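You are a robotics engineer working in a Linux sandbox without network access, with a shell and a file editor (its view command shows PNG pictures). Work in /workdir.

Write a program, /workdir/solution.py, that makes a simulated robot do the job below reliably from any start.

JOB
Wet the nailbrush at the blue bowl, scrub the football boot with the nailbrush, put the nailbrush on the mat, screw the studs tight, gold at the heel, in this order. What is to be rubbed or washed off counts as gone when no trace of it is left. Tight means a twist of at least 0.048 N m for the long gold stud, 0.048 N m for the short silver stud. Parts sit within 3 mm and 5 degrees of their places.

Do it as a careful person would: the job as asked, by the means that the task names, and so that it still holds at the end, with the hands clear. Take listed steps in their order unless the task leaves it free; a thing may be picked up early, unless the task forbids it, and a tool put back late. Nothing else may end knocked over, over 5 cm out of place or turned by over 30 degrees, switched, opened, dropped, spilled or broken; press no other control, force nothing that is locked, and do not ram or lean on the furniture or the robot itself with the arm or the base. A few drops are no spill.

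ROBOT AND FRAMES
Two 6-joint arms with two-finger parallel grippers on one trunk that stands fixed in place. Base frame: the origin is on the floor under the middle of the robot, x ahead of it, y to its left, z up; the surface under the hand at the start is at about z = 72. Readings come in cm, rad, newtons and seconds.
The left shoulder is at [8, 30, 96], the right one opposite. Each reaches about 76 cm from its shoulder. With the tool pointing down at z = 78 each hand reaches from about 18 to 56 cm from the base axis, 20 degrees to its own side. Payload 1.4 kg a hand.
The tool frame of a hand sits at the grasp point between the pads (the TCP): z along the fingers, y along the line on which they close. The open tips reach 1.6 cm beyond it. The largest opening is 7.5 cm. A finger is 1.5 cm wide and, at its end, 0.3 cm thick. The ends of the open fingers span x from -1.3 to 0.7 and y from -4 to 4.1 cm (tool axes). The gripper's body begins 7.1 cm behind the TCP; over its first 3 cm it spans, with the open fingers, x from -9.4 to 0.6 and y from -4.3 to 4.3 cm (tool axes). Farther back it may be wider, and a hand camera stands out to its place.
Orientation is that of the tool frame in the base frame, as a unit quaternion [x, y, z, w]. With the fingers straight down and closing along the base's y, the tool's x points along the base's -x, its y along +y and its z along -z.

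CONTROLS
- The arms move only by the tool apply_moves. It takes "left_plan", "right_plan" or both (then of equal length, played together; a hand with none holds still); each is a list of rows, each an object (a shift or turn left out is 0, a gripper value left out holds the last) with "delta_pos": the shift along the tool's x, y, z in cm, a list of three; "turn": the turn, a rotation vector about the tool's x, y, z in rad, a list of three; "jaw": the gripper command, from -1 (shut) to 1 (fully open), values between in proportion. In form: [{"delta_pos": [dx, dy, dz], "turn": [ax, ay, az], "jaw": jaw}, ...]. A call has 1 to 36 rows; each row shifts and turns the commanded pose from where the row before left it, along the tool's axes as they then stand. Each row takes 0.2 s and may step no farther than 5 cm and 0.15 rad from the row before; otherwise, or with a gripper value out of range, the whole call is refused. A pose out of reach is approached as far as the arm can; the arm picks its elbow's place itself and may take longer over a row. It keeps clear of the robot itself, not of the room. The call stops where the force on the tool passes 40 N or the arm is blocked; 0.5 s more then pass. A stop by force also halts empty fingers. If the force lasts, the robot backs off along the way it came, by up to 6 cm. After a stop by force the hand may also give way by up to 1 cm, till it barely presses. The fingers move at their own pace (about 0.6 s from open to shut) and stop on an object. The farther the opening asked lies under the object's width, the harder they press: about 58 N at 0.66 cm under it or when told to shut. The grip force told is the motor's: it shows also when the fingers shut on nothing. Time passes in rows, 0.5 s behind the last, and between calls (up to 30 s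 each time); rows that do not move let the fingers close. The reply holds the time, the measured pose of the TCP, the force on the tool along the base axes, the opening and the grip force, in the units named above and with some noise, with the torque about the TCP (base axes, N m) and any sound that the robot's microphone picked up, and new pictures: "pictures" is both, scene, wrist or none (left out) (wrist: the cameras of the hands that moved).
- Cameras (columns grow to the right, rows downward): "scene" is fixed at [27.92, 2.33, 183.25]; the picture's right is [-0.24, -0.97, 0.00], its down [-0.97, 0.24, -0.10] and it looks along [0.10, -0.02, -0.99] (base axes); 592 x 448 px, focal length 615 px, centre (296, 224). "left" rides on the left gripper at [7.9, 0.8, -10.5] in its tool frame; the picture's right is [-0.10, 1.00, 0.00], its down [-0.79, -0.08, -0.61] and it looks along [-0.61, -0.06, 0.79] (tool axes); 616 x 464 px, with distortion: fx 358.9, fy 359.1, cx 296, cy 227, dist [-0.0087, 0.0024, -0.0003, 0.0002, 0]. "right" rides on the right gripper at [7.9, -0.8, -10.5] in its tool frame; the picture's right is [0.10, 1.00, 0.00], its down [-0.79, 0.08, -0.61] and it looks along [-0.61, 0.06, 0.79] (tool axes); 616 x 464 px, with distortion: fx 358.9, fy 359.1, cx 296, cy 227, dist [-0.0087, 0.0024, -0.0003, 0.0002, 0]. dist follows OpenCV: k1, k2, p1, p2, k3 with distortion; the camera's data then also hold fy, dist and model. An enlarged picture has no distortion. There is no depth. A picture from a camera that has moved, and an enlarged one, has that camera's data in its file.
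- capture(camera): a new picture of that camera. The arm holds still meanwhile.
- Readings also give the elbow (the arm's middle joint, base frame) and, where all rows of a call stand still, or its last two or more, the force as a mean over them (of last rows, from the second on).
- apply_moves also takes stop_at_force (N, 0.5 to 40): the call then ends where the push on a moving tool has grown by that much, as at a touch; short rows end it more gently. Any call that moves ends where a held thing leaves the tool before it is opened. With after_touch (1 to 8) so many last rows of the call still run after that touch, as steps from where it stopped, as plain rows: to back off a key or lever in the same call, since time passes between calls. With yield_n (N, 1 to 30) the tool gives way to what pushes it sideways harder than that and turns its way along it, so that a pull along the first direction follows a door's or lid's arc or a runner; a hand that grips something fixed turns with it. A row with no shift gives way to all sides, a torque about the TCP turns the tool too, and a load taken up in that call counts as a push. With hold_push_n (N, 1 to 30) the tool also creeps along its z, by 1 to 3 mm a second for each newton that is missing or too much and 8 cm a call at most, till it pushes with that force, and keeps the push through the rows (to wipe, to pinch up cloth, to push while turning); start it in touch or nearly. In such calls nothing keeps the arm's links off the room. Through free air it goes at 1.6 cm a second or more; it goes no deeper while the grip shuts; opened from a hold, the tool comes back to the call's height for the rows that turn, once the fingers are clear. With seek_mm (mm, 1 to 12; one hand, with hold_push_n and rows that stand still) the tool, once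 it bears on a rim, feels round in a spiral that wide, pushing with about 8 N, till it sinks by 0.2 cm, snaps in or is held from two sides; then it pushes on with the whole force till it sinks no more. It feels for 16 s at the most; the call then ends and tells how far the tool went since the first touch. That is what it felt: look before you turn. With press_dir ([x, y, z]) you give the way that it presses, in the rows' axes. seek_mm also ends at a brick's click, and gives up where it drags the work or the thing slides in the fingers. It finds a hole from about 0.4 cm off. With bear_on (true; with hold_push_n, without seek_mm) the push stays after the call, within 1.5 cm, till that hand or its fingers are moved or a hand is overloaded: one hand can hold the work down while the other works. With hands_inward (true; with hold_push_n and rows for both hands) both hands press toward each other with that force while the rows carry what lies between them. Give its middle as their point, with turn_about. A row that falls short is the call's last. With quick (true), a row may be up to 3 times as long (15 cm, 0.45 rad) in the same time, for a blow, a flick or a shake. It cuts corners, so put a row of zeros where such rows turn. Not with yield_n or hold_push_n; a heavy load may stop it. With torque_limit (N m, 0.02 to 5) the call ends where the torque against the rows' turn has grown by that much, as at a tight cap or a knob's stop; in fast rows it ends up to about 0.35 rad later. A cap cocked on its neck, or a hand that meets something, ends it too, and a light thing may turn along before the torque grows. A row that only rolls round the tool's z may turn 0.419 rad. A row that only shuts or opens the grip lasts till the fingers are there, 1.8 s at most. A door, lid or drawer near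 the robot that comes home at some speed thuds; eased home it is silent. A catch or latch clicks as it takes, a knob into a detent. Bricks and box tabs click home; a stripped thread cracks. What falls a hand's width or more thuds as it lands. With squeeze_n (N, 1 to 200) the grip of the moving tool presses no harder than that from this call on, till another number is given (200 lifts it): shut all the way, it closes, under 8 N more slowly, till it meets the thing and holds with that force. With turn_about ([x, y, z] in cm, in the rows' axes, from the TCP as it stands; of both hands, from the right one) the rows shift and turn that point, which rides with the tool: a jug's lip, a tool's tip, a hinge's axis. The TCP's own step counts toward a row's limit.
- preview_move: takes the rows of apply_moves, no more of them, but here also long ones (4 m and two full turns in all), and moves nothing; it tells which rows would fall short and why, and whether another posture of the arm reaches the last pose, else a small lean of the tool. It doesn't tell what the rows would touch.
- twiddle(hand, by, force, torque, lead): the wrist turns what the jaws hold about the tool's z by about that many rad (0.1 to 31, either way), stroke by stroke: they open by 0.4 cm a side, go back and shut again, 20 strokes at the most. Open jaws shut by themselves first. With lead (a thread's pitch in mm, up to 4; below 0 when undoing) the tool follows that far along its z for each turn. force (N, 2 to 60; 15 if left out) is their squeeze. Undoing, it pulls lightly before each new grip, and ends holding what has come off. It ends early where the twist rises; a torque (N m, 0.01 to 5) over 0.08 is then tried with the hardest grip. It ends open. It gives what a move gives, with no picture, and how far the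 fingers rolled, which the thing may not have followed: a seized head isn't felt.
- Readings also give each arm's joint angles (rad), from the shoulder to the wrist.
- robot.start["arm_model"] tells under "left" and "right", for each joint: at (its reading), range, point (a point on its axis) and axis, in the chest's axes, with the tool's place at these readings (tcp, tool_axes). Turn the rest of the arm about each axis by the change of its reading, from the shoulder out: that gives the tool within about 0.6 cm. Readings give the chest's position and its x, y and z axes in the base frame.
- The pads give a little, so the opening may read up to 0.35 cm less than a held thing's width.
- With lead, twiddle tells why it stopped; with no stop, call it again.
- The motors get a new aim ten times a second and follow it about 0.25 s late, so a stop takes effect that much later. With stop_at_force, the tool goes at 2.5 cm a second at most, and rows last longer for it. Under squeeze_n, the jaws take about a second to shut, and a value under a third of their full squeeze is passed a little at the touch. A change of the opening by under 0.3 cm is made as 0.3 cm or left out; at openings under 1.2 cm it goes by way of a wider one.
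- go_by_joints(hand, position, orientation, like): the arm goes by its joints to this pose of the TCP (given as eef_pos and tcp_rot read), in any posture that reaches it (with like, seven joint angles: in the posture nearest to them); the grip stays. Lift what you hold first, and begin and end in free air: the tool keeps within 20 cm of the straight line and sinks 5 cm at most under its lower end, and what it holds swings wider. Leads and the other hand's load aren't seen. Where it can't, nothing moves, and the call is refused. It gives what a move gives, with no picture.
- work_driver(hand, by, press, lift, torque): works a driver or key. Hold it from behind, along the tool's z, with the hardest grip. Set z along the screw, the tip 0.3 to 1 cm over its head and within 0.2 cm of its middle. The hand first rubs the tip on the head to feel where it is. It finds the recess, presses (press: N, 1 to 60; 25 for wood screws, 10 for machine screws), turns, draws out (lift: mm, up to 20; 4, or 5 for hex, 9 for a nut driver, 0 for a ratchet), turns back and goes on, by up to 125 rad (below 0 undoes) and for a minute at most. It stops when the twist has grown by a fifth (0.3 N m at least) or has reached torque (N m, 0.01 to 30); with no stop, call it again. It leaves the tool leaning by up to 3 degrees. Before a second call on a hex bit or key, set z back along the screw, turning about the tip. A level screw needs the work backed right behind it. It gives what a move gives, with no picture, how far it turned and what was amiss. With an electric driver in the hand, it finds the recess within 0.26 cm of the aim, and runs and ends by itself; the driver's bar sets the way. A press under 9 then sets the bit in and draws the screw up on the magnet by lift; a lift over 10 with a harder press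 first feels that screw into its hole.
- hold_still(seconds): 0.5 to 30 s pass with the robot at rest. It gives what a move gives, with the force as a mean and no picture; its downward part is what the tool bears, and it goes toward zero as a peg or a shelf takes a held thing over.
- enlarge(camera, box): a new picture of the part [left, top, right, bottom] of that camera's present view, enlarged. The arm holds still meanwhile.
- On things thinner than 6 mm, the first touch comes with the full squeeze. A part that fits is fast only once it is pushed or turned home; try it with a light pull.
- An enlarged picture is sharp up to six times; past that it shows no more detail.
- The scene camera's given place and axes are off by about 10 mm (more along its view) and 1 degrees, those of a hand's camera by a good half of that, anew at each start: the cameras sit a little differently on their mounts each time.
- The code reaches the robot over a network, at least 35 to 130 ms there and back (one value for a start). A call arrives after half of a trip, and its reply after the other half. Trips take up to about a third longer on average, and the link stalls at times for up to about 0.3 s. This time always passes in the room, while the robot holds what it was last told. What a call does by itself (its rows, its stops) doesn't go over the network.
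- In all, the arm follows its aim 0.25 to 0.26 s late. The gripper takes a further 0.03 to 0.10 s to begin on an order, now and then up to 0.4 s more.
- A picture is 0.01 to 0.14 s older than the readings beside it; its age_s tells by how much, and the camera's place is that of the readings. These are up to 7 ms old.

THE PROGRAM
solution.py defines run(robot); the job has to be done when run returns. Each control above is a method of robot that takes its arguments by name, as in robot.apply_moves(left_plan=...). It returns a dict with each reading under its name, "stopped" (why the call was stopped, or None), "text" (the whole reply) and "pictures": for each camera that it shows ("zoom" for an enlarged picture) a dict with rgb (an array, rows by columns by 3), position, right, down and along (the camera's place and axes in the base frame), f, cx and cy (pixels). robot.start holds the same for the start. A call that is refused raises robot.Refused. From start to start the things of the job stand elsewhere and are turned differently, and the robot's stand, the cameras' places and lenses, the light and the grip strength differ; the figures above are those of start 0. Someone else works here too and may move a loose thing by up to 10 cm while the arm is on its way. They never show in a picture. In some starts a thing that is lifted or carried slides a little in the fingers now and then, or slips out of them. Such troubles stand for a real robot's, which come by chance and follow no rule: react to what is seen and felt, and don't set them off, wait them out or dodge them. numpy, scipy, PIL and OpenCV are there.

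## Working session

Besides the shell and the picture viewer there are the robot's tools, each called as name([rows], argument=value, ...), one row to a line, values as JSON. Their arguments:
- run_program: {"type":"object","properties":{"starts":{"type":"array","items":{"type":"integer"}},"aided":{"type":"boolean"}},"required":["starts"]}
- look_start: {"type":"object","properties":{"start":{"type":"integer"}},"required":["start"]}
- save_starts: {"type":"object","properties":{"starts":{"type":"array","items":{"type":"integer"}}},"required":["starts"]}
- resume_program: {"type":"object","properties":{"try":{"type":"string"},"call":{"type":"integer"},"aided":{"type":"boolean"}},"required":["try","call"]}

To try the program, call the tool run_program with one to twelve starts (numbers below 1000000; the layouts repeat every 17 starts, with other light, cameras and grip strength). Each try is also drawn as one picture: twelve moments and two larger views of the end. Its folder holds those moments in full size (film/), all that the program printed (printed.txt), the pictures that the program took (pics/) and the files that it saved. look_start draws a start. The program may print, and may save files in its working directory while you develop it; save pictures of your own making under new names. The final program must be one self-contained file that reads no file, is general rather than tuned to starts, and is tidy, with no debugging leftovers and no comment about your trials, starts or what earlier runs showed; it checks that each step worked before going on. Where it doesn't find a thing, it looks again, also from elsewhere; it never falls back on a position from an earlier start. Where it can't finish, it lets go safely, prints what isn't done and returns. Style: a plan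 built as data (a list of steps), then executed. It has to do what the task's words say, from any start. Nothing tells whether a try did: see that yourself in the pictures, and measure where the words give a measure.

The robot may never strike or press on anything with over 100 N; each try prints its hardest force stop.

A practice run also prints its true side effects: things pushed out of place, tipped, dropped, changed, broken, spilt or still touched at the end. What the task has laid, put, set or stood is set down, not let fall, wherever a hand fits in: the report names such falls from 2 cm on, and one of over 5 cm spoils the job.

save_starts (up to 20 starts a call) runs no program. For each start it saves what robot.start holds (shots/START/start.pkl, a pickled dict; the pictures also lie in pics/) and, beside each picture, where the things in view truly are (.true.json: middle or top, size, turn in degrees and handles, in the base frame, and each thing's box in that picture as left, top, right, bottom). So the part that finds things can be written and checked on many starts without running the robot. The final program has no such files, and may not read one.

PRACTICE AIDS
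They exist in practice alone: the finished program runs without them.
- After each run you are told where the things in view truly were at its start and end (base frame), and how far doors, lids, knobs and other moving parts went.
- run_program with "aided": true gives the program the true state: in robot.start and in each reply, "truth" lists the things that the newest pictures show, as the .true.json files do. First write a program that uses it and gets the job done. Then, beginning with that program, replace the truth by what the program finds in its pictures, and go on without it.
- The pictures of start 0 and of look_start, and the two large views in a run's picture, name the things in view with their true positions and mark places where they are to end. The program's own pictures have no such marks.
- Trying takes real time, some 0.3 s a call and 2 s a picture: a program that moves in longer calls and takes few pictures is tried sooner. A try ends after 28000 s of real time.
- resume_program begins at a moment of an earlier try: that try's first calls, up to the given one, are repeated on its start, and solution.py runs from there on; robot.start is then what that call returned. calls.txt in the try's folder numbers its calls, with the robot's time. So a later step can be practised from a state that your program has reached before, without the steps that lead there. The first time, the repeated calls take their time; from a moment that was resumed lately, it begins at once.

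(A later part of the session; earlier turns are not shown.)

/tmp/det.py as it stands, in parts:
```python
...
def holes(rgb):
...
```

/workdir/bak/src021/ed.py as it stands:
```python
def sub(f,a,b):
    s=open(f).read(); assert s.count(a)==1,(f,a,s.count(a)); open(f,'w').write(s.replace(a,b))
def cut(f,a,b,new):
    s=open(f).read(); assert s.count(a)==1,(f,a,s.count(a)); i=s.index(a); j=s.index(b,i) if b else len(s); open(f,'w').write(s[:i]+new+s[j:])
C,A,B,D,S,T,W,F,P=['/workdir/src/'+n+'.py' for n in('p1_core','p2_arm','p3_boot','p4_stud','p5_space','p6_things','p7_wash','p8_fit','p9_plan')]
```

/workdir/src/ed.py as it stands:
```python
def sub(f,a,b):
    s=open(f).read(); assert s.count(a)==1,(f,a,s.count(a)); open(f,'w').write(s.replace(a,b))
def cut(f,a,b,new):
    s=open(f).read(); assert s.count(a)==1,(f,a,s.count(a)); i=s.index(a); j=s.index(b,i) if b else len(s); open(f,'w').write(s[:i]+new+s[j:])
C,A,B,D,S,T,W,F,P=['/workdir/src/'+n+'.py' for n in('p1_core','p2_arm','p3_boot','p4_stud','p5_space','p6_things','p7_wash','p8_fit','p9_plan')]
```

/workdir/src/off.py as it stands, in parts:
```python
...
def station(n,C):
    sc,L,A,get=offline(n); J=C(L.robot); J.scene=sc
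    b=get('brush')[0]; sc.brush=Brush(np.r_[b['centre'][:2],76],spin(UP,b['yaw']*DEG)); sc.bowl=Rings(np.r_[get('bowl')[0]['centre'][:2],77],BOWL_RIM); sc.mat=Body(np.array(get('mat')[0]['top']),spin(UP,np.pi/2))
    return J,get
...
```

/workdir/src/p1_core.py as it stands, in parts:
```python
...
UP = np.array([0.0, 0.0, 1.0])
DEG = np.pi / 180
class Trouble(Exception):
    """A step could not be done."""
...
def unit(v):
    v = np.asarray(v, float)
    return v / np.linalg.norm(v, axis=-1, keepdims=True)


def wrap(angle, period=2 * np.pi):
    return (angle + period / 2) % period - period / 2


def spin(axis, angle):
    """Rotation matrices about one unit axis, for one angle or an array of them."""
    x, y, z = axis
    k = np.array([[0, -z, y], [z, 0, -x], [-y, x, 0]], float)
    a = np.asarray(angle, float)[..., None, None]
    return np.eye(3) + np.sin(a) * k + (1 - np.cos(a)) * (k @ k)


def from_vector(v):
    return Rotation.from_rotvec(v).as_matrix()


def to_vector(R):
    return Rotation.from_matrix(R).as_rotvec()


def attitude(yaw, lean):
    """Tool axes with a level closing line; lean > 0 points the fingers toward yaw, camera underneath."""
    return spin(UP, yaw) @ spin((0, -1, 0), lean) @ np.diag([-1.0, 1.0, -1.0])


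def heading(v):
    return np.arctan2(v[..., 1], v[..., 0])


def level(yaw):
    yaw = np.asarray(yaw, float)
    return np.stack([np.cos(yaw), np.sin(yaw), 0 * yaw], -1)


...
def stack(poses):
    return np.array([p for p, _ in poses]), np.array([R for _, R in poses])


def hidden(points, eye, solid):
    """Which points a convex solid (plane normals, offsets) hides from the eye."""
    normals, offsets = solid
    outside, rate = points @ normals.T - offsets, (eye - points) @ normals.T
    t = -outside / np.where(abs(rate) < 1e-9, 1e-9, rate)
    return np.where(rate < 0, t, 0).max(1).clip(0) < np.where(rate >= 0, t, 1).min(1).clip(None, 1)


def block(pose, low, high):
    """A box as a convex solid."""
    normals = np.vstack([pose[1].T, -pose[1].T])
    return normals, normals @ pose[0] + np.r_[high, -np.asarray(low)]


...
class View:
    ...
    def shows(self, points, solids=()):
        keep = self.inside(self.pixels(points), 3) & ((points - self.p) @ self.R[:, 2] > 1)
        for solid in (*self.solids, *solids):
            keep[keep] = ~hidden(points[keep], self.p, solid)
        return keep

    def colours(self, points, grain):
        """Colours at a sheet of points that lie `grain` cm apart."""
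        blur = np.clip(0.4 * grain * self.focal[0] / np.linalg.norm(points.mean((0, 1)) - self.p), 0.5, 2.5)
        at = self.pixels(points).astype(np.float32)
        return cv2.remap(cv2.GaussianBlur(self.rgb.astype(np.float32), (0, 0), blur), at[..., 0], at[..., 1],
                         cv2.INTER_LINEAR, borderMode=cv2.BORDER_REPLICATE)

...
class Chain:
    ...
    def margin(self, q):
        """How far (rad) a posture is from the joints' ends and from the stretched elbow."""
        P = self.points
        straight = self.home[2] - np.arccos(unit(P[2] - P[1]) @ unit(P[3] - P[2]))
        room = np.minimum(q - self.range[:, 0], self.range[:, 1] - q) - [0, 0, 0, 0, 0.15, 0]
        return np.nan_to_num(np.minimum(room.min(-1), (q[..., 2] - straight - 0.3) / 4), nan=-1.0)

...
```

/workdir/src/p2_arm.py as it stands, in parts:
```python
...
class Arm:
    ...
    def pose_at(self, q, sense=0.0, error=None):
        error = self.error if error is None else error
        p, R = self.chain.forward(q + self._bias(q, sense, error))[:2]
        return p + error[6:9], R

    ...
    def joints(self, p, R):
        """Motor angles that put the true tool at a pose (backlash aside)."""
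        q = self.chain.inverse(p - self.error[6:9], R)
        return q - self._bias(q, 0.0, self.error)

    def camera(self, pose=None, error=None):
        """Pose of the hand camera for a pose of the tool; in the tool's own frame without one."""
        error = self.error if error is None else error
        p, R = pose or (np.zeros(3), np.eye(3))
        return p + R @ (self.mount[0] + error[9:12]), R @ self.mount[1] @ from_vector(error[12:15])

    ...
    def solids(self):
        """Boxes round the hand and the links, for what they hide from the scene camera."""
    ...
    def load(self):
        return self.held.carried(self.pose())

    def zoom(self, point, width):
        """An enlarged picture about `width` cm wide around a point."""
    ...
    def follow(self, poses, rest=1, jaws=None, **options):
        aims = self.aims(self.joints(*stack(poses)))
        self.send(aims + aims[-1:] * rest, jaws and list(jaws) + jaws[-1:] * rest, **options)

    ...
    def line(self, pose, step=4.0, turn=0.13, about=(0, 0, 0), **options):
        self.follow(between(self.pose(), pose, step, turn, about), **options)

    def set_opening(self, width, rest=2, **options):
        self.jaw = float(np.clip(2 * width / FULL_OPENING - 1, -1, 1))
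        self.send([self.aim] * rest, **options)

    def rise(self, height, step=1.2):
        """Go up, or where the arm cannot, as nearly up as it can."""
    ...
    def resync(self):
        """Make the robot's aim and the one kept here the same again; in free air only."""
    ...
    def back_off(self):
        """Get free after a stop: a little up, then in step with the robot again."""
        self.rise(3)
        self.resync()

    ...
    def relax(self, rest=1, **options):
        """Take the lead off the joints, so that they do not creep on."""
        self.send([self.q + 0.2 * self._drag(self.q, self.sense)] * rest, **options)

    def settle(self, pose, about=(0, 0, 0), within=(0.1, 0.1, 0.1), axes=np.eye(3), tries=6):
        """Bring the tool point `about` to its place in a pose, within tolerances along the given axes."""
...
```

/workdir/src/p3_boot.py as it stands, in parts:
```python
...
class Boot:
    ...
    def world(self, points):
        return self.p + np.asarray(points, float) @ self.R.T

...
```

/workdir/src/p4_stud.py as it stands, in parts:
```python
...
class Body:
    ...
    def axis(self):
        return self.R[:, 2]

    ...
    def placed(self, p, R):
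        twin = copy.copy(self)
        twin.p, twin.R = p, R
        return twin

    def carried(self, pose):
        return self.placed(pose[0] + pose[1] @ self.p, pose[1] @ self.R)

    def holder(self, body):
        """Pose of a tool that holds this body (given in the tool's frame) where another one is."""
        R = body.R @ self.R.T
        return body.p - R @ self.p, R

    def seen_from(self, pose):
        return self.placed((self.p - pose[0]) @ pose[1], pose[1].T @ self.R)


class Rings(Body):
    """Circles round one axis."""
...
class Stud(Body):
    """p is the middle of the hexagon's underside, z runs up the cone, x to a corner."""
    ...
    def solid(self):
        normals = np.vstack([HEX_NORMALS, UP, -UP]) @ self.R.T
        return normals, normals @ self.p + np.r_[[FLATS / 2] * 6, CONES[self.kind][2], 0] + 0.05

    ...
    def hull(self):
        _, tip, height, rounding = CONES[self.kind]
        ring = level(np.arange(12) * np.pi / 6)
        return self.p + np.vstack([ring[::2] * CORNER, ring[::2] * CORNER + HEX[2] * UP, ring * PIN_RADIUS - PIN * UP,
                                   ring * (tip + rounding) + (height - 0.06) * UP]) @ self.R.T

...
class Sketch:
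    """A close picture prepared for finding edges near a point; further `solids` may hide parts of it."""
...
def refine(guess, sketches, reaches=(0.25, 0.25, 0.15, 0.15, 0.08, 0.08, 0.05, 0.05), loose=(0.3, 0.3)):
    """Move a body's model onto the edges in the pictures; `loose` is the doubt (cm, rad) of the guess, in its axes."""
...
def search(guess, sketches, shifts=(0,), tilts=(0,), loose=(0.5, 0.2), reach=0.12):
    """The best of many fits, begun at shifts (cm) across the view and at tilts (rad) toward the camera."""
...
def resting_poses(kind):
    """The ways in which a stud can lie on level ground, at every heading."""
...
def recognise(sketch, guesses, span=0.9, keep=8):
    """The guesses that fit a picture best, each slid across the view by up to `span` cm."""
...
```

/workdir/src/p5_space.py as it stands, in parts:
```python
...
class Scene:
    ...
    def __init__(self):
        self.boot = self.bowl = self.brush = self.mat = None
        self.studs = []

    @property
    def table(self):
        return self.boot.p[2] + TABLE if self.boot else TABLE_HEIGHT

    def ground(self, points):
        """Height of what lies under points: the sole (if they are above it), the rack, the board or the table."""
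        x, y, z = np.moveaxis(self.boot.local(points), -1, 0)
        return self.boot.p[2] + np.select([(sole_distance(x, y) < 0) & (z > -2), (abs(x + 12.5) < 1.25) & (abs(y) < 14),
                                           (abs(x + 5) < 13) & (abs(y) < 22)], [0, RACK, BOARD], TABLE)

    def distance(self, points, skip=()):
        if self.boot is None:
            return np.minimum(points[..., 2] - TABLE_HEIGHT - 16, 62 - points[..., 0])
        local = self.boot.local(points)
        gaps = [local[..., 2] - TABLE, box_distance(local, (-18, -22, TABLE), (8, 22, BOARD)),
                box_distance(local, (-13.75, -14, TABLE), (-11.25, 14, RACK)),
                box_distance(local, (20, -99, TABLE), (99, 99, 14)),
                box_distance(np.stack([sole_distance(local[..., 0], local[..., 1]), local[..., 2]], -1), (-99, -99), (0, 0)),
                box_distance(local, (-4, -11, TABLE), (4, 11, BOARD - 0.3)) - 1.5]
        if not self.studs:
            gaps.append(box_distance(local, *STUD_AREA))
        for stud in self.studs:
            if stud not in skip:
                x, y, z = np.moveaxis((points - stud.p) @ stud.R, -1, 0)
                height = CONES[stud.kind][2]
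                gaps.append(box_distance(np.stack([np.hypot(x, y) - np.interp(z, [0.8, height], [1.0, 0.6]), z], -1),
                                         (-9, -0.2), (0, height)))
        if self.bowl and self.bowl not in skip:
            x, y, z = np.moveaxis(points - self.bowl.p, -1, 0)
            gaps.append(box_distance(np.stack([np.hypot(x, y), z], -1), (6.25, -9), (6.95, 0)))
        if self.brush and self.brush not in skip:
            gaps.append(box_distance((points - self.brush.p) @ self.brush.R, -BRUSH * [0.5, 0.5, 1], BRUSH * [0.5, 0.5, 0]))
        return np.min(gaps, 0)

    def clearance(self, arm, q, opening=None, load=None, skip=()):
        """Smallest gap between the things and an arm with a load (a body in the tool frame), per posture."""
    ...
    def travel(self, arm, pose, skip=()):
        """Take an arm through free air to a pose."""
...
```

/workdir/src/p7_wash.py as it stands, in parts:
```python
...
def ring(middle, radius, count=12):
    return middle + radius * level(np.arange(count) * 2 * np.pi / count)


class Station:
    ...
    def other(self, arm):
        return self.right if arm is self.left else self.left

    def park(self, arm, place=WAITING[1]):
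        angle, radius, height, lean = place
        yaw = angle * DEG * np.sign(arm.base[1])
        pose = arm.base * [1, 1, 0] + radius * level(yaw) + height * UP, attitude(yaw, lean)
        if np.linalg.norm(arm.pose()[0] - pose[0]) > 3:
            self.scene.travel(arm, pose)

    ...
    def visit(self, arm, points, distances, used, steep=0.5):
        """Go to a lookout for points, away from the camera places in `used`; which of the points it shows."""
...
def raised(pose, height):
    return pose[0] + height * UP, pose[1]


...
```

View /workdir/v/a.png

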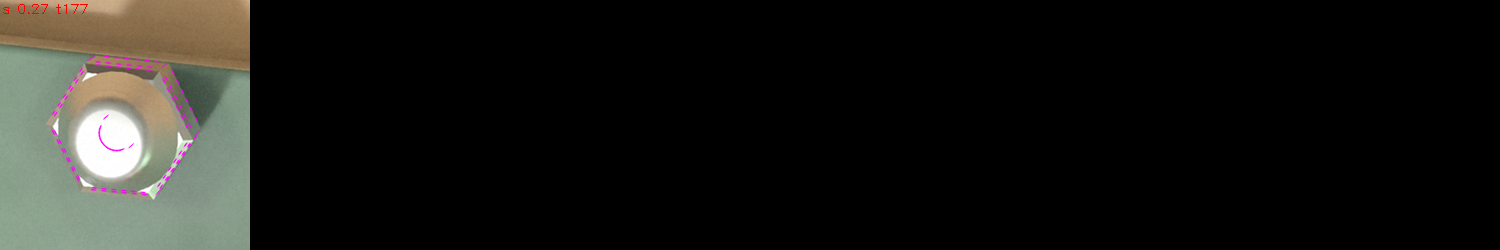

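```bash
cd /workdir; grep -E "^(shut|F[0-9]|  F )" runs/012_start35/log.txt | cut -c1-150 | head -24; grep -E "^(swing|washer|down|first|lift|ENG|firm|centre)" runs/012_start35/log.txt | cut -c1-170; grep -E "^stroke" runs/012_start35/log.txt | cut -c1-170 | sed -n '1,3p;12,15p'
```

```text
centre t28 at [1.1  0.22 6.17] yaw 4.2 open 3.02 grip 0.1 F [-1.  -1.7  0.3] M [-0.03, -0.05, 0.05]  
centre t32 at [0.98 0.16 5.97] yaw 4.3 open 3.02 grip 0.1 F [-0.8 -0.3 -0.8] M [-0.09, -0.02, 0.02]  
centre t37 at [2.   0.77 8.72] yaw 6.3 open 3.02 grip 0.1 F [ 0.4  0.2 -1.3] M [-0.02, -0.05, -0.07]  
centre t41 at [2.35 0.8  9.01] yaw 4.3 open 3.02 grip 0.1 F [ 0.   1.  -1.4] M [0.0, -0.01, -0.05]  
centre t46 at [3.54 0.67 9.68] yaw 4.8 open 3.02 grip 0.1 F [-0.2  1.4 -1.4] M [0.03, -0.06, -0.04]  
firm t51 at [2.75 0.92 9.27] yaw 5.0 open 0.00 grip 8.1 F [ 0.79  1.42 -2.25] M [-0.03, -0.09, -0.07]  
```

```bash
cd /workdir; for n in 1 18 52; do echo $n; grep -E "^(shut|F[0-9]|  F )" runs/012_start$n/log.txt | cut -c1-130 | tail -15; done | head -34;  grep -E "^(swing|washer|down|first|lift|ENG|firm|centre)" runs/012_start18/log.txt | cut -c1-150; grep -E "^stroke" runs/012_start18/log.txt | cut -c1-150 | sed -n '1,2p;12,15p'
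```

```text
1
shut t340 at [-0.49 -0.87  0.6 ] yaw -15.6 open 0.00 grip 0.2 F [-3.53  0.98  0.42] M [-0.05, -0.04, -0.01]  
F16 span 30 t343 at [-0.57 -0.54  0.54] yaw -45.9 open 0.00 grip 0.0 F [-5.24 -0.25  0.14] M [-0.03, -0.06, 0.02]  
  F 16 turned -3 total 1903
shut t349 at [-0.49 -0.85  0.58] yaw -12.6 open 0.00 grip 11.5 F [-3.46  1.25  0.14] M [-0.05, -0.05, -0.01]  
F24 span 30 t353 at [-0.59 -0.5   0.51] yaw -42.7 open 0.00 grip 11.1 F [-4.88 -0.16 -0.38] M [-0.01, -0.06, 0.03]  
  F 24 turned 6 total 1909
shut t358 at [-0.44 -0.85  0.63] yaw -18.8 open 0.00 grip 11.4 F [-2.03  0.49  0.12] M [-0.02, 0.0, -0.06]  
F36 span 30 t362 at [-0.5 -0.6  0.6] yaw -49.1 open 0.00 grip 11.9 F [-5.16 -0.22  0.07] M [-0.03, -0.06, 0.01]  
  F 36 turned -11 total 1898
shut t367 at [-0.43 -0.86  0.66] yaw -7.8 open 0.00 grip 42.8 F [-3.84  1.87  0.33] M [-0.03, -0.05, 0.0]  
F58 span 30 t370 at [-0.55 -0.57  0.49] yaw -38.1 open 0.00 grip 42.5 F [-5.69  0.35 -0.01] M [-0.02, -0.05, 0.06]  
  F 58 turned 4 total 1902
shut t375 at [-0.37 -0.9   0.68] yaw -11.7 open 0.00 grip 43.1 F [-3.7   1.51  0.23] M [-0.1, -0.09, -0.02]  
F58 span 30 t379 at [-0.5  -0.6   0.58] yaw -42.1 open 0.00 grip 42.3 F [-5.06 -0.15 -0.33] M [-0.02, -0.04, 0.04]  
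  F 58 turned 1 total 1903
18
shut t348 at [0.19 0.2  1.04] yaw 3.5 open 1.64 grip 14.4 F [-2.44  2.41  0.36] M [-0.03, 0.02, -0.16]  
F16 span 30 t351 at [-0.08  0.24  0.99] yaw -26.4 open 1.83 grip 18.1 F [ 1.96 -2.63  0.49] M [-0.05, -0.04, 0.15]  
  F 16 turned 0 total 2069
shut t357 at [0.15 0.21 0.8 ] yaw 3.5 open 1.61 grip 20.3 F [-2.61  2.39 -0.08] M [-0.13, -0.05, -0.13]  
F24 span 30 t360 at [-0.18  0.29  0.76] yaw -25.7 open 1.83 grip 25.5 F [ 2.97 -3.64 -0.06] M [0.03, 0.09, 0.32]  
  F 24 turned 0 total 2069
shut t365 at [0.12 0.26 0.99] yaw 3.7 open 1.58 grip 33.1 F [-3.01  2.31  0.73] M [-0.12, -0.08, -0.07]  
F36 span 30 t368 at [-0.13  0.28  0.93] yaw -25.9 open 1.80 grip 35.8 F [ 2.46 -3.42 -0.02] M [-0.03, 0.09, 0.31]  
  F 36 turned 0 total 2069
shut t373 at [0.2  0.23 0.81] yaw 3.5 open 1.58 grip 55.9 F [-4.11  3.98  0.07] M [-0.18, -0.15, -0.13]  
F58 span 30 t377 at [-0.16  0.26  0.79] yaw -24.0 open 1.77 grip 56.0 F [ 3.73 -4.61  0.08] M [-0.09, 0.24, 0.71]  
  F 58 turned 0 total 2069
shut t382 at [0.22 0.24 0.88] yaw 3.7 open 1.58 grip 55.7 F [-3.76  2.85 -0.17] M [-0.07, -0.02, -0.1]  
F58 span 30 t385 at [-0.1   0.27  0.87] yaw -24.3 open 1.80 grip 55.8 F [ 2.9  -4.42  0.01] M [-0.11, 0.13, 0.68]  
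  F 58 turned 0 total 2069
52
centre t27 at [-0.04  0.06 -0.01] yaw -56.8 open 3.01 grip 0.0 F [-0.4  0.5  0.7] M [0.0, -0.04, 0.03]  
firm t32 at [0.05 0.01 0.02] yaw -56.8 open 1.58 grip 30.6 F [-1.14  0.85  0.23] M [-0.03, -0.01, 0.03]  
swing -97.84176176156116 47.15823823843884
washer 0.46 [ 0.01 -0.04  0.02]
washer 0.33 [-0.17 -0.12  0.04] tip [-0.32 -0.02  0.07]
washer 0.36 [-0.14  0.05  0.07] tip [0.13 0.08 0.18]
washer 0.38 [-0.18 -0.15 -0.06] tip [-0.05 -0.02  0.26]
down t51 at [ 0.01  0.02 -0.02] yaw 32.0 open 1.58 grip 30.5 F [-0.81 -0.87  4.41] M [0.11, 0.1, -0.02]  
first t56 at [-0.01 -0.16 -0.1 ] yaw -81.9 open 1.58 grip 30.8 F [-7.5  0.6 -0.2] M [0.06, 0.16, 0.08]  
lift t58 at [-0.04 -0.11 -0.09] yaw -83.2 open 1.58 grip 30.5 F [ -6.04  -1.99 -10.22] M [-0.03, 0.1, 0.04]  
washer 0.28 [-0.04  0.15  0.04] tip [-0.01 -0.3  -0.13]
ENGAGED
swing -102.891676797101 47.108323202899015
stroke0 span 139 t68 at [0.29 0.21 0.64] yaw 27.6 open 1.64 grip 13.1 F [-4.3  4.6 -2. ] M [0.02, 0.01, -0.07] stopped in row 4 (left hand): the torqu
stroke1 span 128 t80 at [-0.16 -0.4   0.57] yaw -101.1 open 1.64 grip 10.2 F [-9.3 -1.8 -2.3] M [0.08, 0.06, 0.06]  
stroke11 span 122 t200 at [-0.05 -0.23  0.53] yaw -100.9 open 1.64 grip 11.5 F [-9.4 -0.2 -2.3] M [0.02, 0.05, 0.05]  
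stroke12 span 122 t212 at [-0.07 -0.28  0.51] yaw -100.6 open 1.64 grip 9.6 F [-8.4 -1.4 -2.8] M [0.04, 0.04, 0.07]  
stroke13 span 121 t224 at [-0.07 -0.3   0.51] yaw -100.4 open 1.64 grip 10.0 F [-8.3 -1.6 -2.1] M [0.05, 0.01, 0.06]  
stroke14 span 122 t236 at [-0.09 -0.35  0.56] yaw -101.2 open 1.67 grip 5.6 F [-9.9 -1.5 -2. ] M [0.0, -0.02, 0.05]  
```

```bash
cd /workdir; cat > src/p8_fit.py <<'E'


# ---------------------------------------------------------------- finding the studs

KINDS = ("gold", "gold", "silver", "silver", "silver", "silver")      # by socket
NEAR_AREA, WIDE_AREA = ((-25, -22), (1, 24)), ((-26, -42), (14, 27))
SOLE_AREA = (-5, -13), (5, 13)
SEEN = 0.26                               # least score of a stud's outline


def blobs(view, boot, area, height, grain=0.15):
    """Places on a level sheet that differ in colour from all that lies round them, each with its contrast."""
    x, y = (np.arange(low - 2.5, high + 2.5, grain) for low, high in zip(*area))
    points = boot.world(np.stack(np.meshgrid(x, y, [height], indexing="ij"), -1)[:, :, 0])
    known = view.shows(points.reshape(-1, 3)).reshape(points.shape[:2]) & (np.linalg.norm(points - view.p, axis=2) < 45)
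    red, green, blue = np.moveaxis(np.log(view.colours(points, grain) + 10), -1, 0)
    look = cv2.GaussianBlur(np.dstack([red - green, 0.6 * (blue - green), 0.12 * green]), (0, 0), 0.7)
    look[~ndimage.binary_erosion(known, iterations=2)] = np.nan
    shifts = np.round(ring(0, 1.75 / grain, 16)[:, :2]).astype(int)
    gaps = np.sort([np.linalg.norm(look - np.roll(look, shift, (0, 1)), axis=2) for shift in shifts], axis=0)
    odd = ndimage.gaussian_filter(ndimage.median_filter(np.where(np.isfinite(gaps[8]), gaps[0], 0), 7), 2)
    peaks = (odd == ndimage.maximum_filter(odd, int(3 / grain))) & (odd > 0.055)
    return list(zip(odd[peaks], points[peaks]))


def kind_at(view, place):
    patch = np.stack(np.meshgrid(*[np.linspace(-0.45, 0.45, 12)] * 2), -1) @ view.R[:, :2].T
    _, green, blue = view.colours(place + patch, 0.05).T + 5
    return "gold" if np.median(blue / green) < 0.55 else "silver"


def best_match(sketch, guesses, span, keep):
    """The stud that fits a picture best, of some guesses that may be up to `span` cm off."""
    rough = [refine(stud, [sketch], (0.15, 0.1, 0.1, 0.06), (0.7, 0.12)) for stud in recognise(sketch, guesses, span, keep)]
    rough = sorted(rough, key=lambda stud: -stud.score)[:3]
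    return max((search(stud, [sketch], tilts=np.array([-7, 0, 7]) * DEG) for stud in rough), key=lambda stud: stud.score)


def turned(stud, angle):
    return stud.placed(stud.p, stud.R @ spin(UP, angle))


def named_like(stud, model):
    """The same stud with its corners numbered as in a model."""
    return turned(stud, np.round(heading(model.R[:, 0] @ stud.R) / (60 * DEG)) * 60 * DEG)


# ---------------------------------------------------------------- handling a stud

WASHER_TOP = 0.07                         # above the sole
PITCH = 0.08
GRIP = np.array([0.22, 0.0, 1.32])        # where a leaning hand takes the hexagon, tool frame
MIDDLE_GRIP = np.array([-0.15, 0.0, 1.35])
ROUND_STUD = 3.1                          # opening that clears the hexagon's corners
STROKE = 122 * DEG
UNFIT = 5.0                               # drawback of a grip that cannot start the thread


def hand_heading(R):
    return heading(R[..., 1]) - np.pi / 2


def hand_lean(held):
    """Lean of a hand that holds a stud upright."""
    return np.arctan2(-held.axis[..., 0], -held.axis[..., 2])


def holding_axes(held, yaw, tilt=0.0):
    """Tool axes at a heading that hold a stud with its cone tilted forward by an angle."""
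    sideways = unit(np.array([0, 1.0, 0]) - held.axis * held.axis[1])
    return spin(UP, yaw) @ spin((0, 1, 0), tilt) @ np.array([np.cross(sideways, held.axis), sideways, held.axis])


def upright(held, tip, yaw):
    """Tool pose at a heading that holds a stud upright with its pin's end at a point."""
    R = holding_axes(held, yaw)
    return tip - R @ held.tip, R


def leaning(point, yaw, lean, grip=GRIP):
    R = attitude(yaw, lean)
    return point - R @ grip, R


def stud_grips(stud):
    """Tool poses that take a stud's hexagon between nearly level jaws, each with its drawback."""
    for k, across in enumerate(level(np.arange(12) * 30 * DEG) @ stud.R.T):
        if abs(across[2]) < 0.3:
            forward = unit(np.cross(across, UP))
            for lean, grip in itertools.product(np.arange(-35, 51, 5) * DEG, (GRIP, MIDDLE_GRIP)):
                R = np.array([forward, across, np.cross(forward, across)]).T @ attitude(0, lean)
                yield (stud.middle - R @ grip, R), 0.5 * (k % 2 == 0) + 0.1 * (grip is MIDDLE_GRIP)


def arc(pose_at, start, end, step=0.135):
    return [pose_at(yaw) for yaw in np.linspace(start, end, 2 + int(abs(end - start) / step))[1:]]


class Fitter(Washer):
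    """Finds the studs, starts them in their sockets and screws them tight, all with the left hand."""

    def __init__(self, robot):
        super().__init__(robot)
        self.screwed, self.seats = {}, {}

    # -- looking

    def close_up(self, place, width, skip=None):
        view = self.left.zoom(place, width)
        view.solids += self.scene.solids(skip)
        return Sketch(view, place)

    def examine(self, place, known=None, span=1.0):
        """The stud near a place in a new close picture, however it lies."""
        sketch = self.close_up(place, 5 + 2 * span, known)
        kind = known.kind if known else kind_at(sketch.view, place)
        found = [best_match(sketch, [stud.placed(stud.p - stud.middle + place, stud.R) for stud in resting_poses(kind)], span, 12)]
        if known:
            found.append(best_match(sketch, [known], span, 1))
        return max(found, key=lambda stud: stud.score)

    def watch(self, stud, span=0.5, turns=(0,)):
        """A stud that lies about as believed, in a new close picture; and that picture."""
        sketch = self.close_up(stud.middle, 4.5 + span, stud)
        guesses = [turned(stud, angle * DEG) for angle in turns]
        seen = max(best_match(sketch, guesses, span, 3), search(stud, [sketch], (-0.1, 0, 0.1)), key=lambda s: s.score)
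        return named_like(seen, stud), sketch

    def rest(self, stud):
        """Put a seen stud down on what lies under it."""
        boot, bottom = self.scene.boot, stud.hull()[:, 2].min()
        floors = self.scene.ground(ring(stud.middle, 0.6))
        if stud.tilt < 10 * DEG and np.linalg.norm((boot.holes - stud.p)[:, :2], axis=1).min() < 0.6:
            floors = np.array([0, -PIN]) + boot.holes[0, 2]
        stud.p = stud.p + (floors[abs(floors - bottom).argmin()] - bottom) * UP
        return stud

    def survey(self):
        """Find all studs that are not screwed in, first where they belong and then all over the table."""
        arm, scene, boot, used = self.left, self.scene, self.scene.boot, []
        scene.studs, scene.searched = list(self.screwed.values()), False
        self.park(self.right)
        arm.set_opening(FULL_OPENING)
        for (left, near), (right, far) in (NEAR_AREA, SOLE_AREA, NEAR_AREA, WIDE_AREA):
            points = boot.world(list(itertools.product(np.arange(left, right, 3), np.arange(near, far, 3), [0])))
            points[:, 2] = 1 + scene.ground(points - (right - left > 12) * 5 * UP)
            for _ in range(5):
                if len(points) and len(scene.studs) < len(KINDS):
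                    points = points[~self.visit(arm, points, (24, 30), used, 0.75)]
                    self.note_studs(arm.look())
        scene.searched = True

    def note_studs(self, view):
        scene = self.scene
        view.solids += scene.solids()
        found = blobs(view, scene.boot, WIDE_AREA, BOARD + 0.9) + blobs(view, scene.boot, SOLE_AREA, 0.9)
        for _, place in sorted(found, key=lambda blob: -blob[0])[:8]:
            if all(np.linalg.norm(np.cross(known.middle - view.p, unit(place - view.p))) > 1.4 for known in scene.studs):
                stud = self.examine(place)
                if stud.score > SEEN and sum(known.kind == stud.kind for known in scene.studs) < KINDS.count(stud.kind):
                    scene.studs.append(self.rest(stud))
                    for socket, seat in self.seats.items():
                        if stud.tilt < 8 * DEG and np.linalg.norm((stud.p - seat)[:2]) < 0.5 and stud.p[2] > seat[2] - 1:
                            self.screwed.setdefault(socket, stud)

    # -- plans

    def swing(self, point, pose_at, skip=()):
        """The range of headings round a point, a stroke wide at the most, through which the hand turns freely."""
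        arm, straight = self.left, heading(point - self.left.base)
        yaws = straight + np.arange(-100, 101, 4) * DEG
        poses = [pose_at(yaw) for yaw in yaws]
        free = self.scene.room(arm, poses, ROUND_STUD, skip) > 0.02
        free &= np.min([arm.chain.margin(arm.joints(*stack([raised(pose, up) for pose in poses]))) for up in (0, 4)], 0) > 0.04
        labels, count = ndimage.label(free)
        if not count:
            return straight, straight
        low, high = yaws[labels == np.bincount(labels)[1:].argmax() + 1][[0, -1]]
        half = min(STROKE, high - low) / 2
        middle = np.clip(straight, low + half, high - half)
        return middle - half, middle + half

    def start_drawback(self, socket, held):
        """How badly a grip on a stud serves for starting it in a socket."""
        lean, (x, _, z) = hand_lean(held), held.middle
        if not (24 * DEG < lean < 53 * DEG and abs(held.axis[1]) < 0.3 and -0.65 < x < 0.5 and z < 1.58):
            return UNFIT + abs(wrap(lean - 42 * DEG))
        key = socket, len(self.scene.studs), round(lean / DEG / 2), tuple(np.round([x, z, held.axis[1]], 1))
        if key not in self.known:
            seat = self.scene.boot.sockets[socket]
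            self.known[key] = np.ptp(self.swing(seat, lambda yaw: upright(held, seat, yaw)))
        return 3 * (STROKE - self.known[key]) + 3 * abs(lean - 43 * DEG) if self.known[key] > 75 * DEG else UNFIT + 0.3

    def best_take(self, stud, socket, skip=()):
        """The best pose for taking a stud, and its drawback."""
        arm, (poses, drawbacks) = self.left, zip(*list(stud_grips(stud)) or [((stud.p, stud.R), np.inf)])
        room = np.min([self.scene.room(arm, [raised(pose, up) for pose in poses], ROUND_STUD, (stud, *skip)) for up in (0, 1.2, 2.6)], 0)
        places, axes = stack(poses)
        eyes, best = places + axes @ arm.mount[0], (np.inf, None)
        blind = np.mean([np.any([hidden(eyes, stud.middle + up * UP, solid) for solid in self.scene.solids(stud)], 0)
                         for up in (-0.3, 0.1, 0.5)], 0)
        for i in np.nonzero(room > 0.02)[0]:
            drawback = drawbacks[i] + 2 * blind[i] + 0.12 / (room[i] + 0.05) + self.start_drawback(socket, stud.seen_from(poses[i]))
            drawback += 0.3 * wrap(hand_heading(axes[i]) - heading(stud.p - arm.base)) ** 2
            best = min(best, (drawback, poses[i]), key=lambda b: b[0])
        return best

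    def best_lay(self, socket):
        """Where and how to put the held stud down so that it can be taken better."""
        arm, scene, options = self.left, self.scene, []
        held, cone = arm.held, 109 if arm.held.kind == "gold" else 120
        for tilt, turn in itertools.product((0, 40, -40, 90, -90, cone, -cone), np.arange(-90, 91, 30) * DEG):
            for place in scene.boot.world(list(itertools.product((-21.5, -16, -8.5), range(-18, 19, 6), [BOARD]))):
                stud = held.carried((np.zeros(3), holding_axes(held, heading(place - arm.base) + turn, tilt * DEG)))
                stud.p = stud.p + (place - stud.middle) * [1, 1, 0] + (scene.ground(place) - stud.hull()[:, 2].min()) * UP
                if all(np.linalg.norm(other.p - stud.p) > 4.5 for other in scene.studs):
                    options.append((stud, abs(tilt) / 40 + 0.3 * (scene.ground(place) == scene.table)))
        studs, drawbacks = zip(*options)
        room = np.min([scene.room(arm, [raised(held.holder(stud), up) for stud in studs], ROUND_STUD) for up in (0, 2.6)], 0)
        drawbacks = np.where(room > 0.05, drawbacks + 0.1 / (abs(room) + 0.05), np.inf)
        tried = [i for i in np.argsort(drawbacks + 0.01 * np.sin(np.arange(len(studs))))[:30] if room[i] > 0.05]
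        if not tried:
            raise Trouble("there is no place to put the stud down")
        return studs[min(tried, key=lambda i: 0.3 * drawbacks[i] + self.best_take(studs[i], socket)[0])]

    # -- handling

    def feel_stud(self, span=0.8):
        """Make sure that the stud is still in the hand and see how it sits there; the picture."""
        arm = self.left
        if arm.opening < 0.25:
            arm.held, self.scene.searched = None, False
            raise Trouble("the stud left the hand")
        seen, sketch = self.watch(arm.load(), span)
        if seen.score < 0.4:
            held = arm.held
            turns = [from_vector(np.array(v) * DEG) for v in itertools.product((-20, 0, 20), (-40, -20, 0, 20, 40), (-20, 0, 20))]
            guesses = [held.placed(held.middle - R @ held.R @ held.CENTRE, R @ held.R).carried(arm.pose()) for R in turns]
            seen = max(seen, best_match(sketch, guesses, 1.0, 10), key=lambda stud: stud.score)
        if seen.score > SEEN:
            arm.held = seen.seen_from(arm.pose())
        return sketch

    def take_stud(self, stud, grip):
        arm, scene = self.left, self.scene
        arm.set_opening(ROUND_STUD, rest=1)
        scene.travel(arm, raised(grip, 2.6))
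        arm.resync()
        arm.relax()
        wanted, seen = stud.seen_from(grip), named_like(self.examine(stud.middle, stud, 1.2), stud)
        if seen.score < SEEN:
            scene.searched = False
            raise Trouble("the stud is not where it was")
        same = np.linalg.norm(seen.middle - stud.middle) < 1.0 and np.linalg.norm(to_vector(seen.R @ stud.R.T)) < 10 * DEG
        stud.p, stud.R = seen.p, seen.R
        if not same:
            return self.rest(stud)
        arm.line(raised(wanted.holder(stud), 0.2), step=0.7)
        for attempt in range(6):
            arm.settle(wanted.holder(stud), wanted.middle, (0.12, 0.025, 0.12), arm.pose()[1], tries=3)
            arm.relax()
            seen = self.watch(stud)[0]
            if seen.score < SEEN or np.linalg.norm(to_vector(seen.R @ stud.R.T)) > 14 * DEG:
                if attempt:
                    arm.rise(2.6)
                    return self.rest(stud)
                continue
            stud.p, stud.R = seen.p, seen.R
            miss = stud.seen_from(arm.pose()).middle - wanted.middle
            if abs(miss[1]) < 0.035 + 0.01 * attempt and np.linalg.norm(miss) < 0.16:
                break
        scene.studs.remove(stud)
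        arm.held = stud.seen_from(arm.pose())
        arm.set_opening(0, rest=9, squeeze_n=6)
        arm.set_opening(0, rest=3, squeeze_n=40)
        arm.rise(3, step=0.8)

    def lay_stud(self, place):
        arm = self.left
        self.scene.travel(arm, raised(arm.held.holder(place), 2.6))
        self.feel_stud()
        pose = named_like(arm.held.carried(arm.pose()), place).seen_from(arm.pose()).holder(place)
        arm.line(raised(pose, 0.5), step=0.7)
        arm.line(raised(pose, -0.25), step=0.15, rest=2)
        arm.relax()
        self.scene.studs.append(self.rest(arm.load()))
        arm.held = None
        arm.set_opening(ROUND_STUD, rest=6)
        arm.rise(2.6, step=0.7)

    def fetch(self, socket):
        """Get a stud of the right kind into the hand in a grip that can start it, by way of other grips if need be."""
        arm, scene = self.left, self.scene
        for _ in range(12):
            if arm.held:
                self.feel_stud()
                if self.start_drawback(socket, arm.held) < UNFIT:
                    return
                self.lay_stud(self.best_lay(socket))
            if not scene.searched:
                self.survey()
            if socket in self.screwed:
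                return
            takes = [(*self.best_take(stud, socket), stud) for stud in scene.studs
                     if stud.kind == KINDS[socket] and stud not in self.screwed.values()]
            _, grip, stud = min(takes, key=lambda take: take[0] - 20 * (take[2].p[2] > scene.boot.p[2]), default=[None] * 3)
            if grip is None:
                scene.searched = False
                raise Trouble(f"no {KINDS[socket]} stud can be taken")
            self.take_stud(stud, grip)
        raise Trouble("the stud cannot be brought upright")

    # -- screwing

    def find_seat(self, socket, sketch, near):
        """The middle of a socket's washer in a picture, and how well it was seen."""
        washer = search(Rings(near, WASHER), [sketch], np.linspace(-0.3, 0.3, 7), loose=(0.6, 0.003), reach=0.07)
        return washer.p, washer.score

    def start_thread(self, socket):
        """Set the held stud on a socket and turn it till a light pull shows that the thread has caught."""
        arm, scene = self.left, self.scene
        seat = scene.boot.sockets[socket] + WASHER_TOP * UP
        low, high = self.swing(seat, lambda yaw: upright(arm.held, seat, yaw))
        scene.travel(arm, upright(arm.held, seat + 4 * UP, high))
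        arm.resync()
        arm.relax()
        self.feel_stud()
        found, score = self.find_seat(socket, self.close_up(seat, 3.5), seat)
        if score < 0.25:
            raise Trouble("the socket was not made out")
        self.seats[socket] = seat = found
        for offset in (0, 0, 0.14, -0.14, 0.28, -0.28):
            if self.start_drawback(socket, arm.held) >= UNFIT:
                raise Trouble("the stud has slid in the fingers")
            arm.line(upright(arm.held, seat + 0.35 * UP, high), step=0.7)
            for attempt in range(5):
                arm.relax()
                sketch = self.feel_stud(0.4)
                sketch.view.solids.append(arm.load().solid())
                (found, score), side = self.find_seat(socket, sketch, seat), unit(np.cross(seat - sketch.view.p, UP))
                if score > 0.25 and abs((found - seat) @ side) < 0.3:
                    seat = seat + 0.8 * side * ((found - seat) @ side)
                aim = seat + offset * np.cross(UP, side)
                if np.linalg.norm((arm.load().tip - aim)[:2]) < 0.06 + 0.01 * attempt:
                    break
                arm.settle(upright(arm.held, aim + 0.28 * UP, high), arm.held.tip, (0.04, 0.04, 0.15), tries=4)
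            arm.follow([upright(arm.held, aim - depth * UP, high) for depth in (-0.05, 0.1, 0.25, 0.4, 0.4)]
                       + arc(lambda yaw: upright(arm.held, aim - 0.35 * UP, yaw), high, low, 0.1))
            arm.follow([upright(arm.held, aim + up * UP, low) for up in (0.1, 0.3, 0.5, 0.7)], rest=2)
            self.feel_stud()
            if arm.load().tip[2] < seat[2] + 0.12:
                self.screwed[socket] = stud = arm.load()
                scene.studs.append(stud)
                arm.relax()
                arm.held = None
                arm.set_opening(ROUND_STUD, rest=3)
                return arm.rise(2.6, step=0.7)
            arm.follow(arc(lambda yaw: upright(arm.held, seat + 0.9 * UP, yaw), low, high))
        arm.rise(3)
        raise Trouble("the thread did not catch")

    def follow_stud(self, socket, span=0.5):
        """See how far a started stud has come, and how it is turned."""
        stud = self.screwed[socket]
        stud.R = spin(UP, heading(stud.R[:, 0]))
        seen = self.watch(stud, span, (0, -20, 20))[0]
        if seen.score < SEEN or seen.tilt > 8 * DEG or np.linalg.norm(seen.p - stud.p) > span + 0.4:
            return False
        stud.p, stud.R = seen.p, spin(UP, heading(seen.R[:, 0]))
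        return True

    def run_down(self, socket):
        """Turn a started stud stroke by stroke till it stands so fast that it forces the jaws apart."""
        arm, stud, seat = self.left, self.screwed[socket], self.seats[socket]
        swings = [(lean, *self.swing(seat, lambda yaw: leaning(seat + 0.6 * UP, yaw, lean), (stud,)))
                  for lean in np.array([50, 45, 40, 35, 53]) * DEG]
        lean, low, high = max(swings, key=lambda s: round(s[2] - s[1], 1))
        if high - low < 65 * DEG:
            raise Trouble("the hand has no room to turn the stud")

        def at(yaw, up=0.0):
            return leaning(np.r_[stud.p[:2], max(stud.middle[2], seat[2] + 0.6) + up], yaw, lean)

        def start():
            return high - (high + 2 * DEG - heading(stud.R[:, 0])) % (60 * DEG) + 2 * DEG

        def take(look):
            arm.follow(arc(lambda yaw: at(yaw, 0.2), low + wrap(hand_heading(arm.pose()[1]) - low), start()), rest=int(look))
            if look and self.follow_stud(socket):
                arm.follow(arc(lambda yaw: at(yaw, 0.1), low + wrap(hand_heading(arm.pose()[1]) - low), start()), rest=0)
            arm.follow([at(start())] * 7, rest=0, jaws=[arm.jaw] + [-1.0] * 6, squeeze_n=25)
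            return arm.opening

        def turn(end, step, **options):
            try:
                arm.follow(arc(at, start(), end, step), **options)
                return arm.opening
            finally:
                stud.R = spin(UP, hand_heading(arm.pose()[1]))
                arm.jaw = 2 * ROUND_STUD / FULL_OPENING - 1
                arm.relax(2)

        for strokes in (20, 6, 6, 20, 6, 6):
            self.scene.travel(arm, at(start(), 2.6))
            arm.resync()
            if not self.follow_stud(socket, 0.9):
                arm.line(at(low + 20 * DEG, 2.6))
                if not self.follow_stud(socket, 0.9):
                    del self.screwed[socket]
                    self.scene.searched = False
                    raise Trouble("the stud does not stand in its socket")
            arm.line(at(start(), 2.6))
            arm.line(at(start(), 0.2), step=0.7)
            if stud.p[2] < seat[2] + 0.25:
                shut = take(True)
                if turn(start() - 27 * DEG, 0.05, rest=2) > shut + 0.1 and shut > FLATS - 0.2:
                    return arm.rise(3, step=0.7)
            try:
                for stroke in range(strokes):
                    shut = take(stroke % 4 == 0 or abs(shut - FLATS + 0.08) > 0.08)
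                    turn(max(low, start() - 120 * DEG), 0.135, torque_limit=0.15)
                    stud.p = stud.p - PITCH / 3 * UP
            except Stopped:
                pass
            arm.back_off()
        raise Trouble("the stud does not get tight")

    def screw_in(self, socket):
        if socket not in self.screwed:
            self.fetch(socket)
        if socket not in self.screwed:
            self.start_thread(socket)
        self.run_down(socket)
E
cat > /tmp/e.py <<'E'
exec(open('/workdir/src/ed.py').read())
sub(S,"        self.studs = []\n","        self.studs, self.searched = [], False\n")
sub(S,"        if not self.studs:\n","        if not self.searched:\n")
sub(S,"    def distance(self, points, skip=()):",'''    def solids(self, skip=None):
        """What may hide a stud from a camera."""
        pose = self.boot.p, self.boot.R
        return [block(pose, (-13.75, -14, TABLE), (-11.25, 14, RACK - 0.1)), block(pose, (-18, -22, TABLE), (8, 22, BOARD - 0.3)),
                block(pose, (-4.8, -13.6, -9), (4.8, 13.6, -0.4))] + [stud.solid() for stud in self.studs if stud is not skip]

    def distance(self, points, skip=()):''')
E
python3 /tmp/e.py; cat > /tmp/st.py <<'E'
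def true_studs(J,get,rng=None):
    out=[]
    for t in get('stud'):
        kind='gold' if 'gold' in t['name'] else 'silver'; tilt=t['tilt']
        if tilt in(0,180): R=spin(UP,t['yaw']*DEG)@spin((0,1,0),tilt*DEG)
        else: R=spin(UP,(t['yaw'] if rng is None else rng.uniform(0,360))*DEG)@spin((0,1,0),tilt*DEG)@spin(UP,(0 if tilt<39 else 30)*DEG)
        s=Stud(kind,np.zeros(3),R); s.p=np.array(t['centre'])-s.axis*(CONES[kind][2]-PIN)/2; out.append(J.rest(s))
    return out
E
cat > /tmp/a.py <<'E'
exec(open('/workdir/src/off.py').read()); exec(open('/tmp/st.py').read())
for n in (0,1,2,7,9,10,15):
    J,get=station(n,Fitter); sc=J.scene; sc.searched=True; s=''
    for k in (4,5,2,3,0,1):
        seat=sc.boot.sockets[k]; w=[]
        for lam in (25,30,35,40,45,50):
            held=Stud('gold',np.zeros(3),np.eye(3)); held=held.seen_from(leaning(held.middle,0,lam*DEG))
            w.append(np.ptp(J.swing(seat,lambda y:upright(held,seat,y)))/DEG)
        r=np.ptp(J.swing(seat,lambda y:leaning(seat+.67*UP,y,50*DEG)))/DEG
        s+=' | '+','.join('%d'%round(x) for x in w)+' r%d'%round(r)
    print(n,s)
E
python3 /tmp/a.py
```

```text
0  | 0,64,96,112,120,122 r122 | 120,122,122,122,122,122 r122 | 72,104,120,122,122,122 r122 | 122,122,122,122,122,122 r122 | 122,122,122,122,122,122 r122 | 122,122,122,122,122,122 r122
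1  | 80,112,120,122,122,122 r122 | 122,122,122,122,122,122 r122 | 112,122,122,122,122,122 r122 | 122,122,122,122,122,122 r122 | 122,122,122,122,122,122 r122 | 122,122,122,122,122,122 r122
2  | 0,0,48,80,96,104 r104 | 72,104,120,122,122,122 r122 | 0,0,48,80,96,104 r104 | 96,120,122,122,122,122 r122 | 0,48,80,96,112,120 r120 | 96,112,122,122,122,122 r122
7  | 120,122,122,122,122,122 r122 | 122,122,122,122,122,122 r122 | 122,122,122,122,122,122 r122 | 122,122,122,122,122,122 r122 | 122,122,122,122,122,122 r122 | 122,122,122,122,122,122 r122
9  | 0,0,0,16,64,80 r80 | 0,24,72,96,104,112 r112 | 0,0,0,48,72,88 r88 | 16,80,104,112,120,122 r122 | 0,40,80,96,112,120 r120 | 88,112,122,122,122,122 r122
10  | 0,0,0,0,24,56 r56 | 0,0,24,72,88,104 r104 | 0,0,0,0,56,72 r80 | 0,40,80,96,112,120 r120 | 0,0,64,88,104,112 r112 | 64,96,112,122,122,122 r122
15  | 122,122,122,122,122,122 r122 | 122,122,122,122,122,122 r122 | 122,122,122,122,122,122 r122 | 122,122,122,122,122,122 r122 | 122,122,122,122,122,122 r122 | 122,122,122,122,122,122 r122
```

```bash
cd /workdir; grep -A5 "def margin" bak/src017/p1_core.py | tail -3; cat > /tmp/a.py <<'E'
exec(open('/workdir/src/off.py').read()); exec(open('/tmp/st.py').read())
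J,get=station(10,Fitter); sc=J.scene; sc.searched=True; L=J.left; ch=L.chain; P=ch.points
straight=ch.home[2]-np.arccos(unit(P[2]-P[1])@unit(P[3]-P[2])); print('straight',straight,ch.range.round(2).tolist(),np.linalg.norm(P[2]-P[1]),np.linalg.norm(P[3]-P[2]),np.linalg.norm(ch.tcp-ch.wrist),np.linalg.norm(P[3]-ch.wrist))
seat=sc.boot.sockets[4]; r=heading(seat-L.base)
for lean in (45,50,55,60,65):
    ys=r+np.arange(-60,61,10)*DEG; poses=[leaning(seat+.67*UP,y,lean*DEG) for y in ys]; q=L.joints(*stack(poses))
    print(lean,'elbow',(q[:,2]-straight).round(2),'clear',sc.clearance(L,q,3.1).round(1)[[0,3,6,9,12]],'j4',q[[0,6],3].round(2),'j5',q[0,4].round(2))
E
python3 /tmp/a.py
```

```text
        straight = self.home[2] - np.arccos(unit(P[2] - P[1]) @ unit(P[3] - P[2]))
        room = np.minimum(q - self.range[:, 0], self.range[:, 1] - q) - [0, 0, 0, 0, 0.15, 0]
        return np.nan_to_num(np.minimum(room.min(-1), (q[..., 2] - straight - 0.2) / 2), nan=-1.0)
straight 0.2404256391004309 [[-2.58, 3.02], [-1.54, 2.06], [0.03, 3.05], [-1.54, 1.54], [0.03, 3.11], [-2.06, 2.06]] 26.399142031513065 25.219347731454118 17.197328751811725 7.406635313583615
45 elbow [ nan  nan  nan 0.37 0.56 0.65 0.68 0.65 0.56 0.37  nan  nan  nan] clear [14.1  0.2  0.2  0.2 14.1] j4 [ nan 0.45] j5 0.86
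50 elbow [ nan  nan 0.38 0.65 0.79 0.87 0.89 0.87 0.79 0.65 0.38  nan  nan] clear [14.1  0.2  0.2  0.2 14.1] j4 [ nan 0.24] j5 0.77
55 elbow [ nan  nan 0.63 0.84 0.96 1.03 1.05 1.03 0.96 0.84 0.63  nan  nan] clear [14.1 -0.2  0.2  0.2 14.1] j4 [ nan 0.04] j5 0.69
60 elbow [ nan 0.45 0.8  0.98 1.1  1.16 1.19 1.16 1.1  0.98 0.8  0.45  nan] clear [14.1 -0.7  0.2  0.2 14.1] j4 [  nan -0.14] j5 0.61
65 elbow [ nan 0.64 0.93 1.1  1.21 1.27 1.3  1.27 1.21 1.1  0.93 0.64  nan] clear [14.1 -0.7  0.2  0.2 14.1] j4 [  nan -0.32] j5 0.53
```

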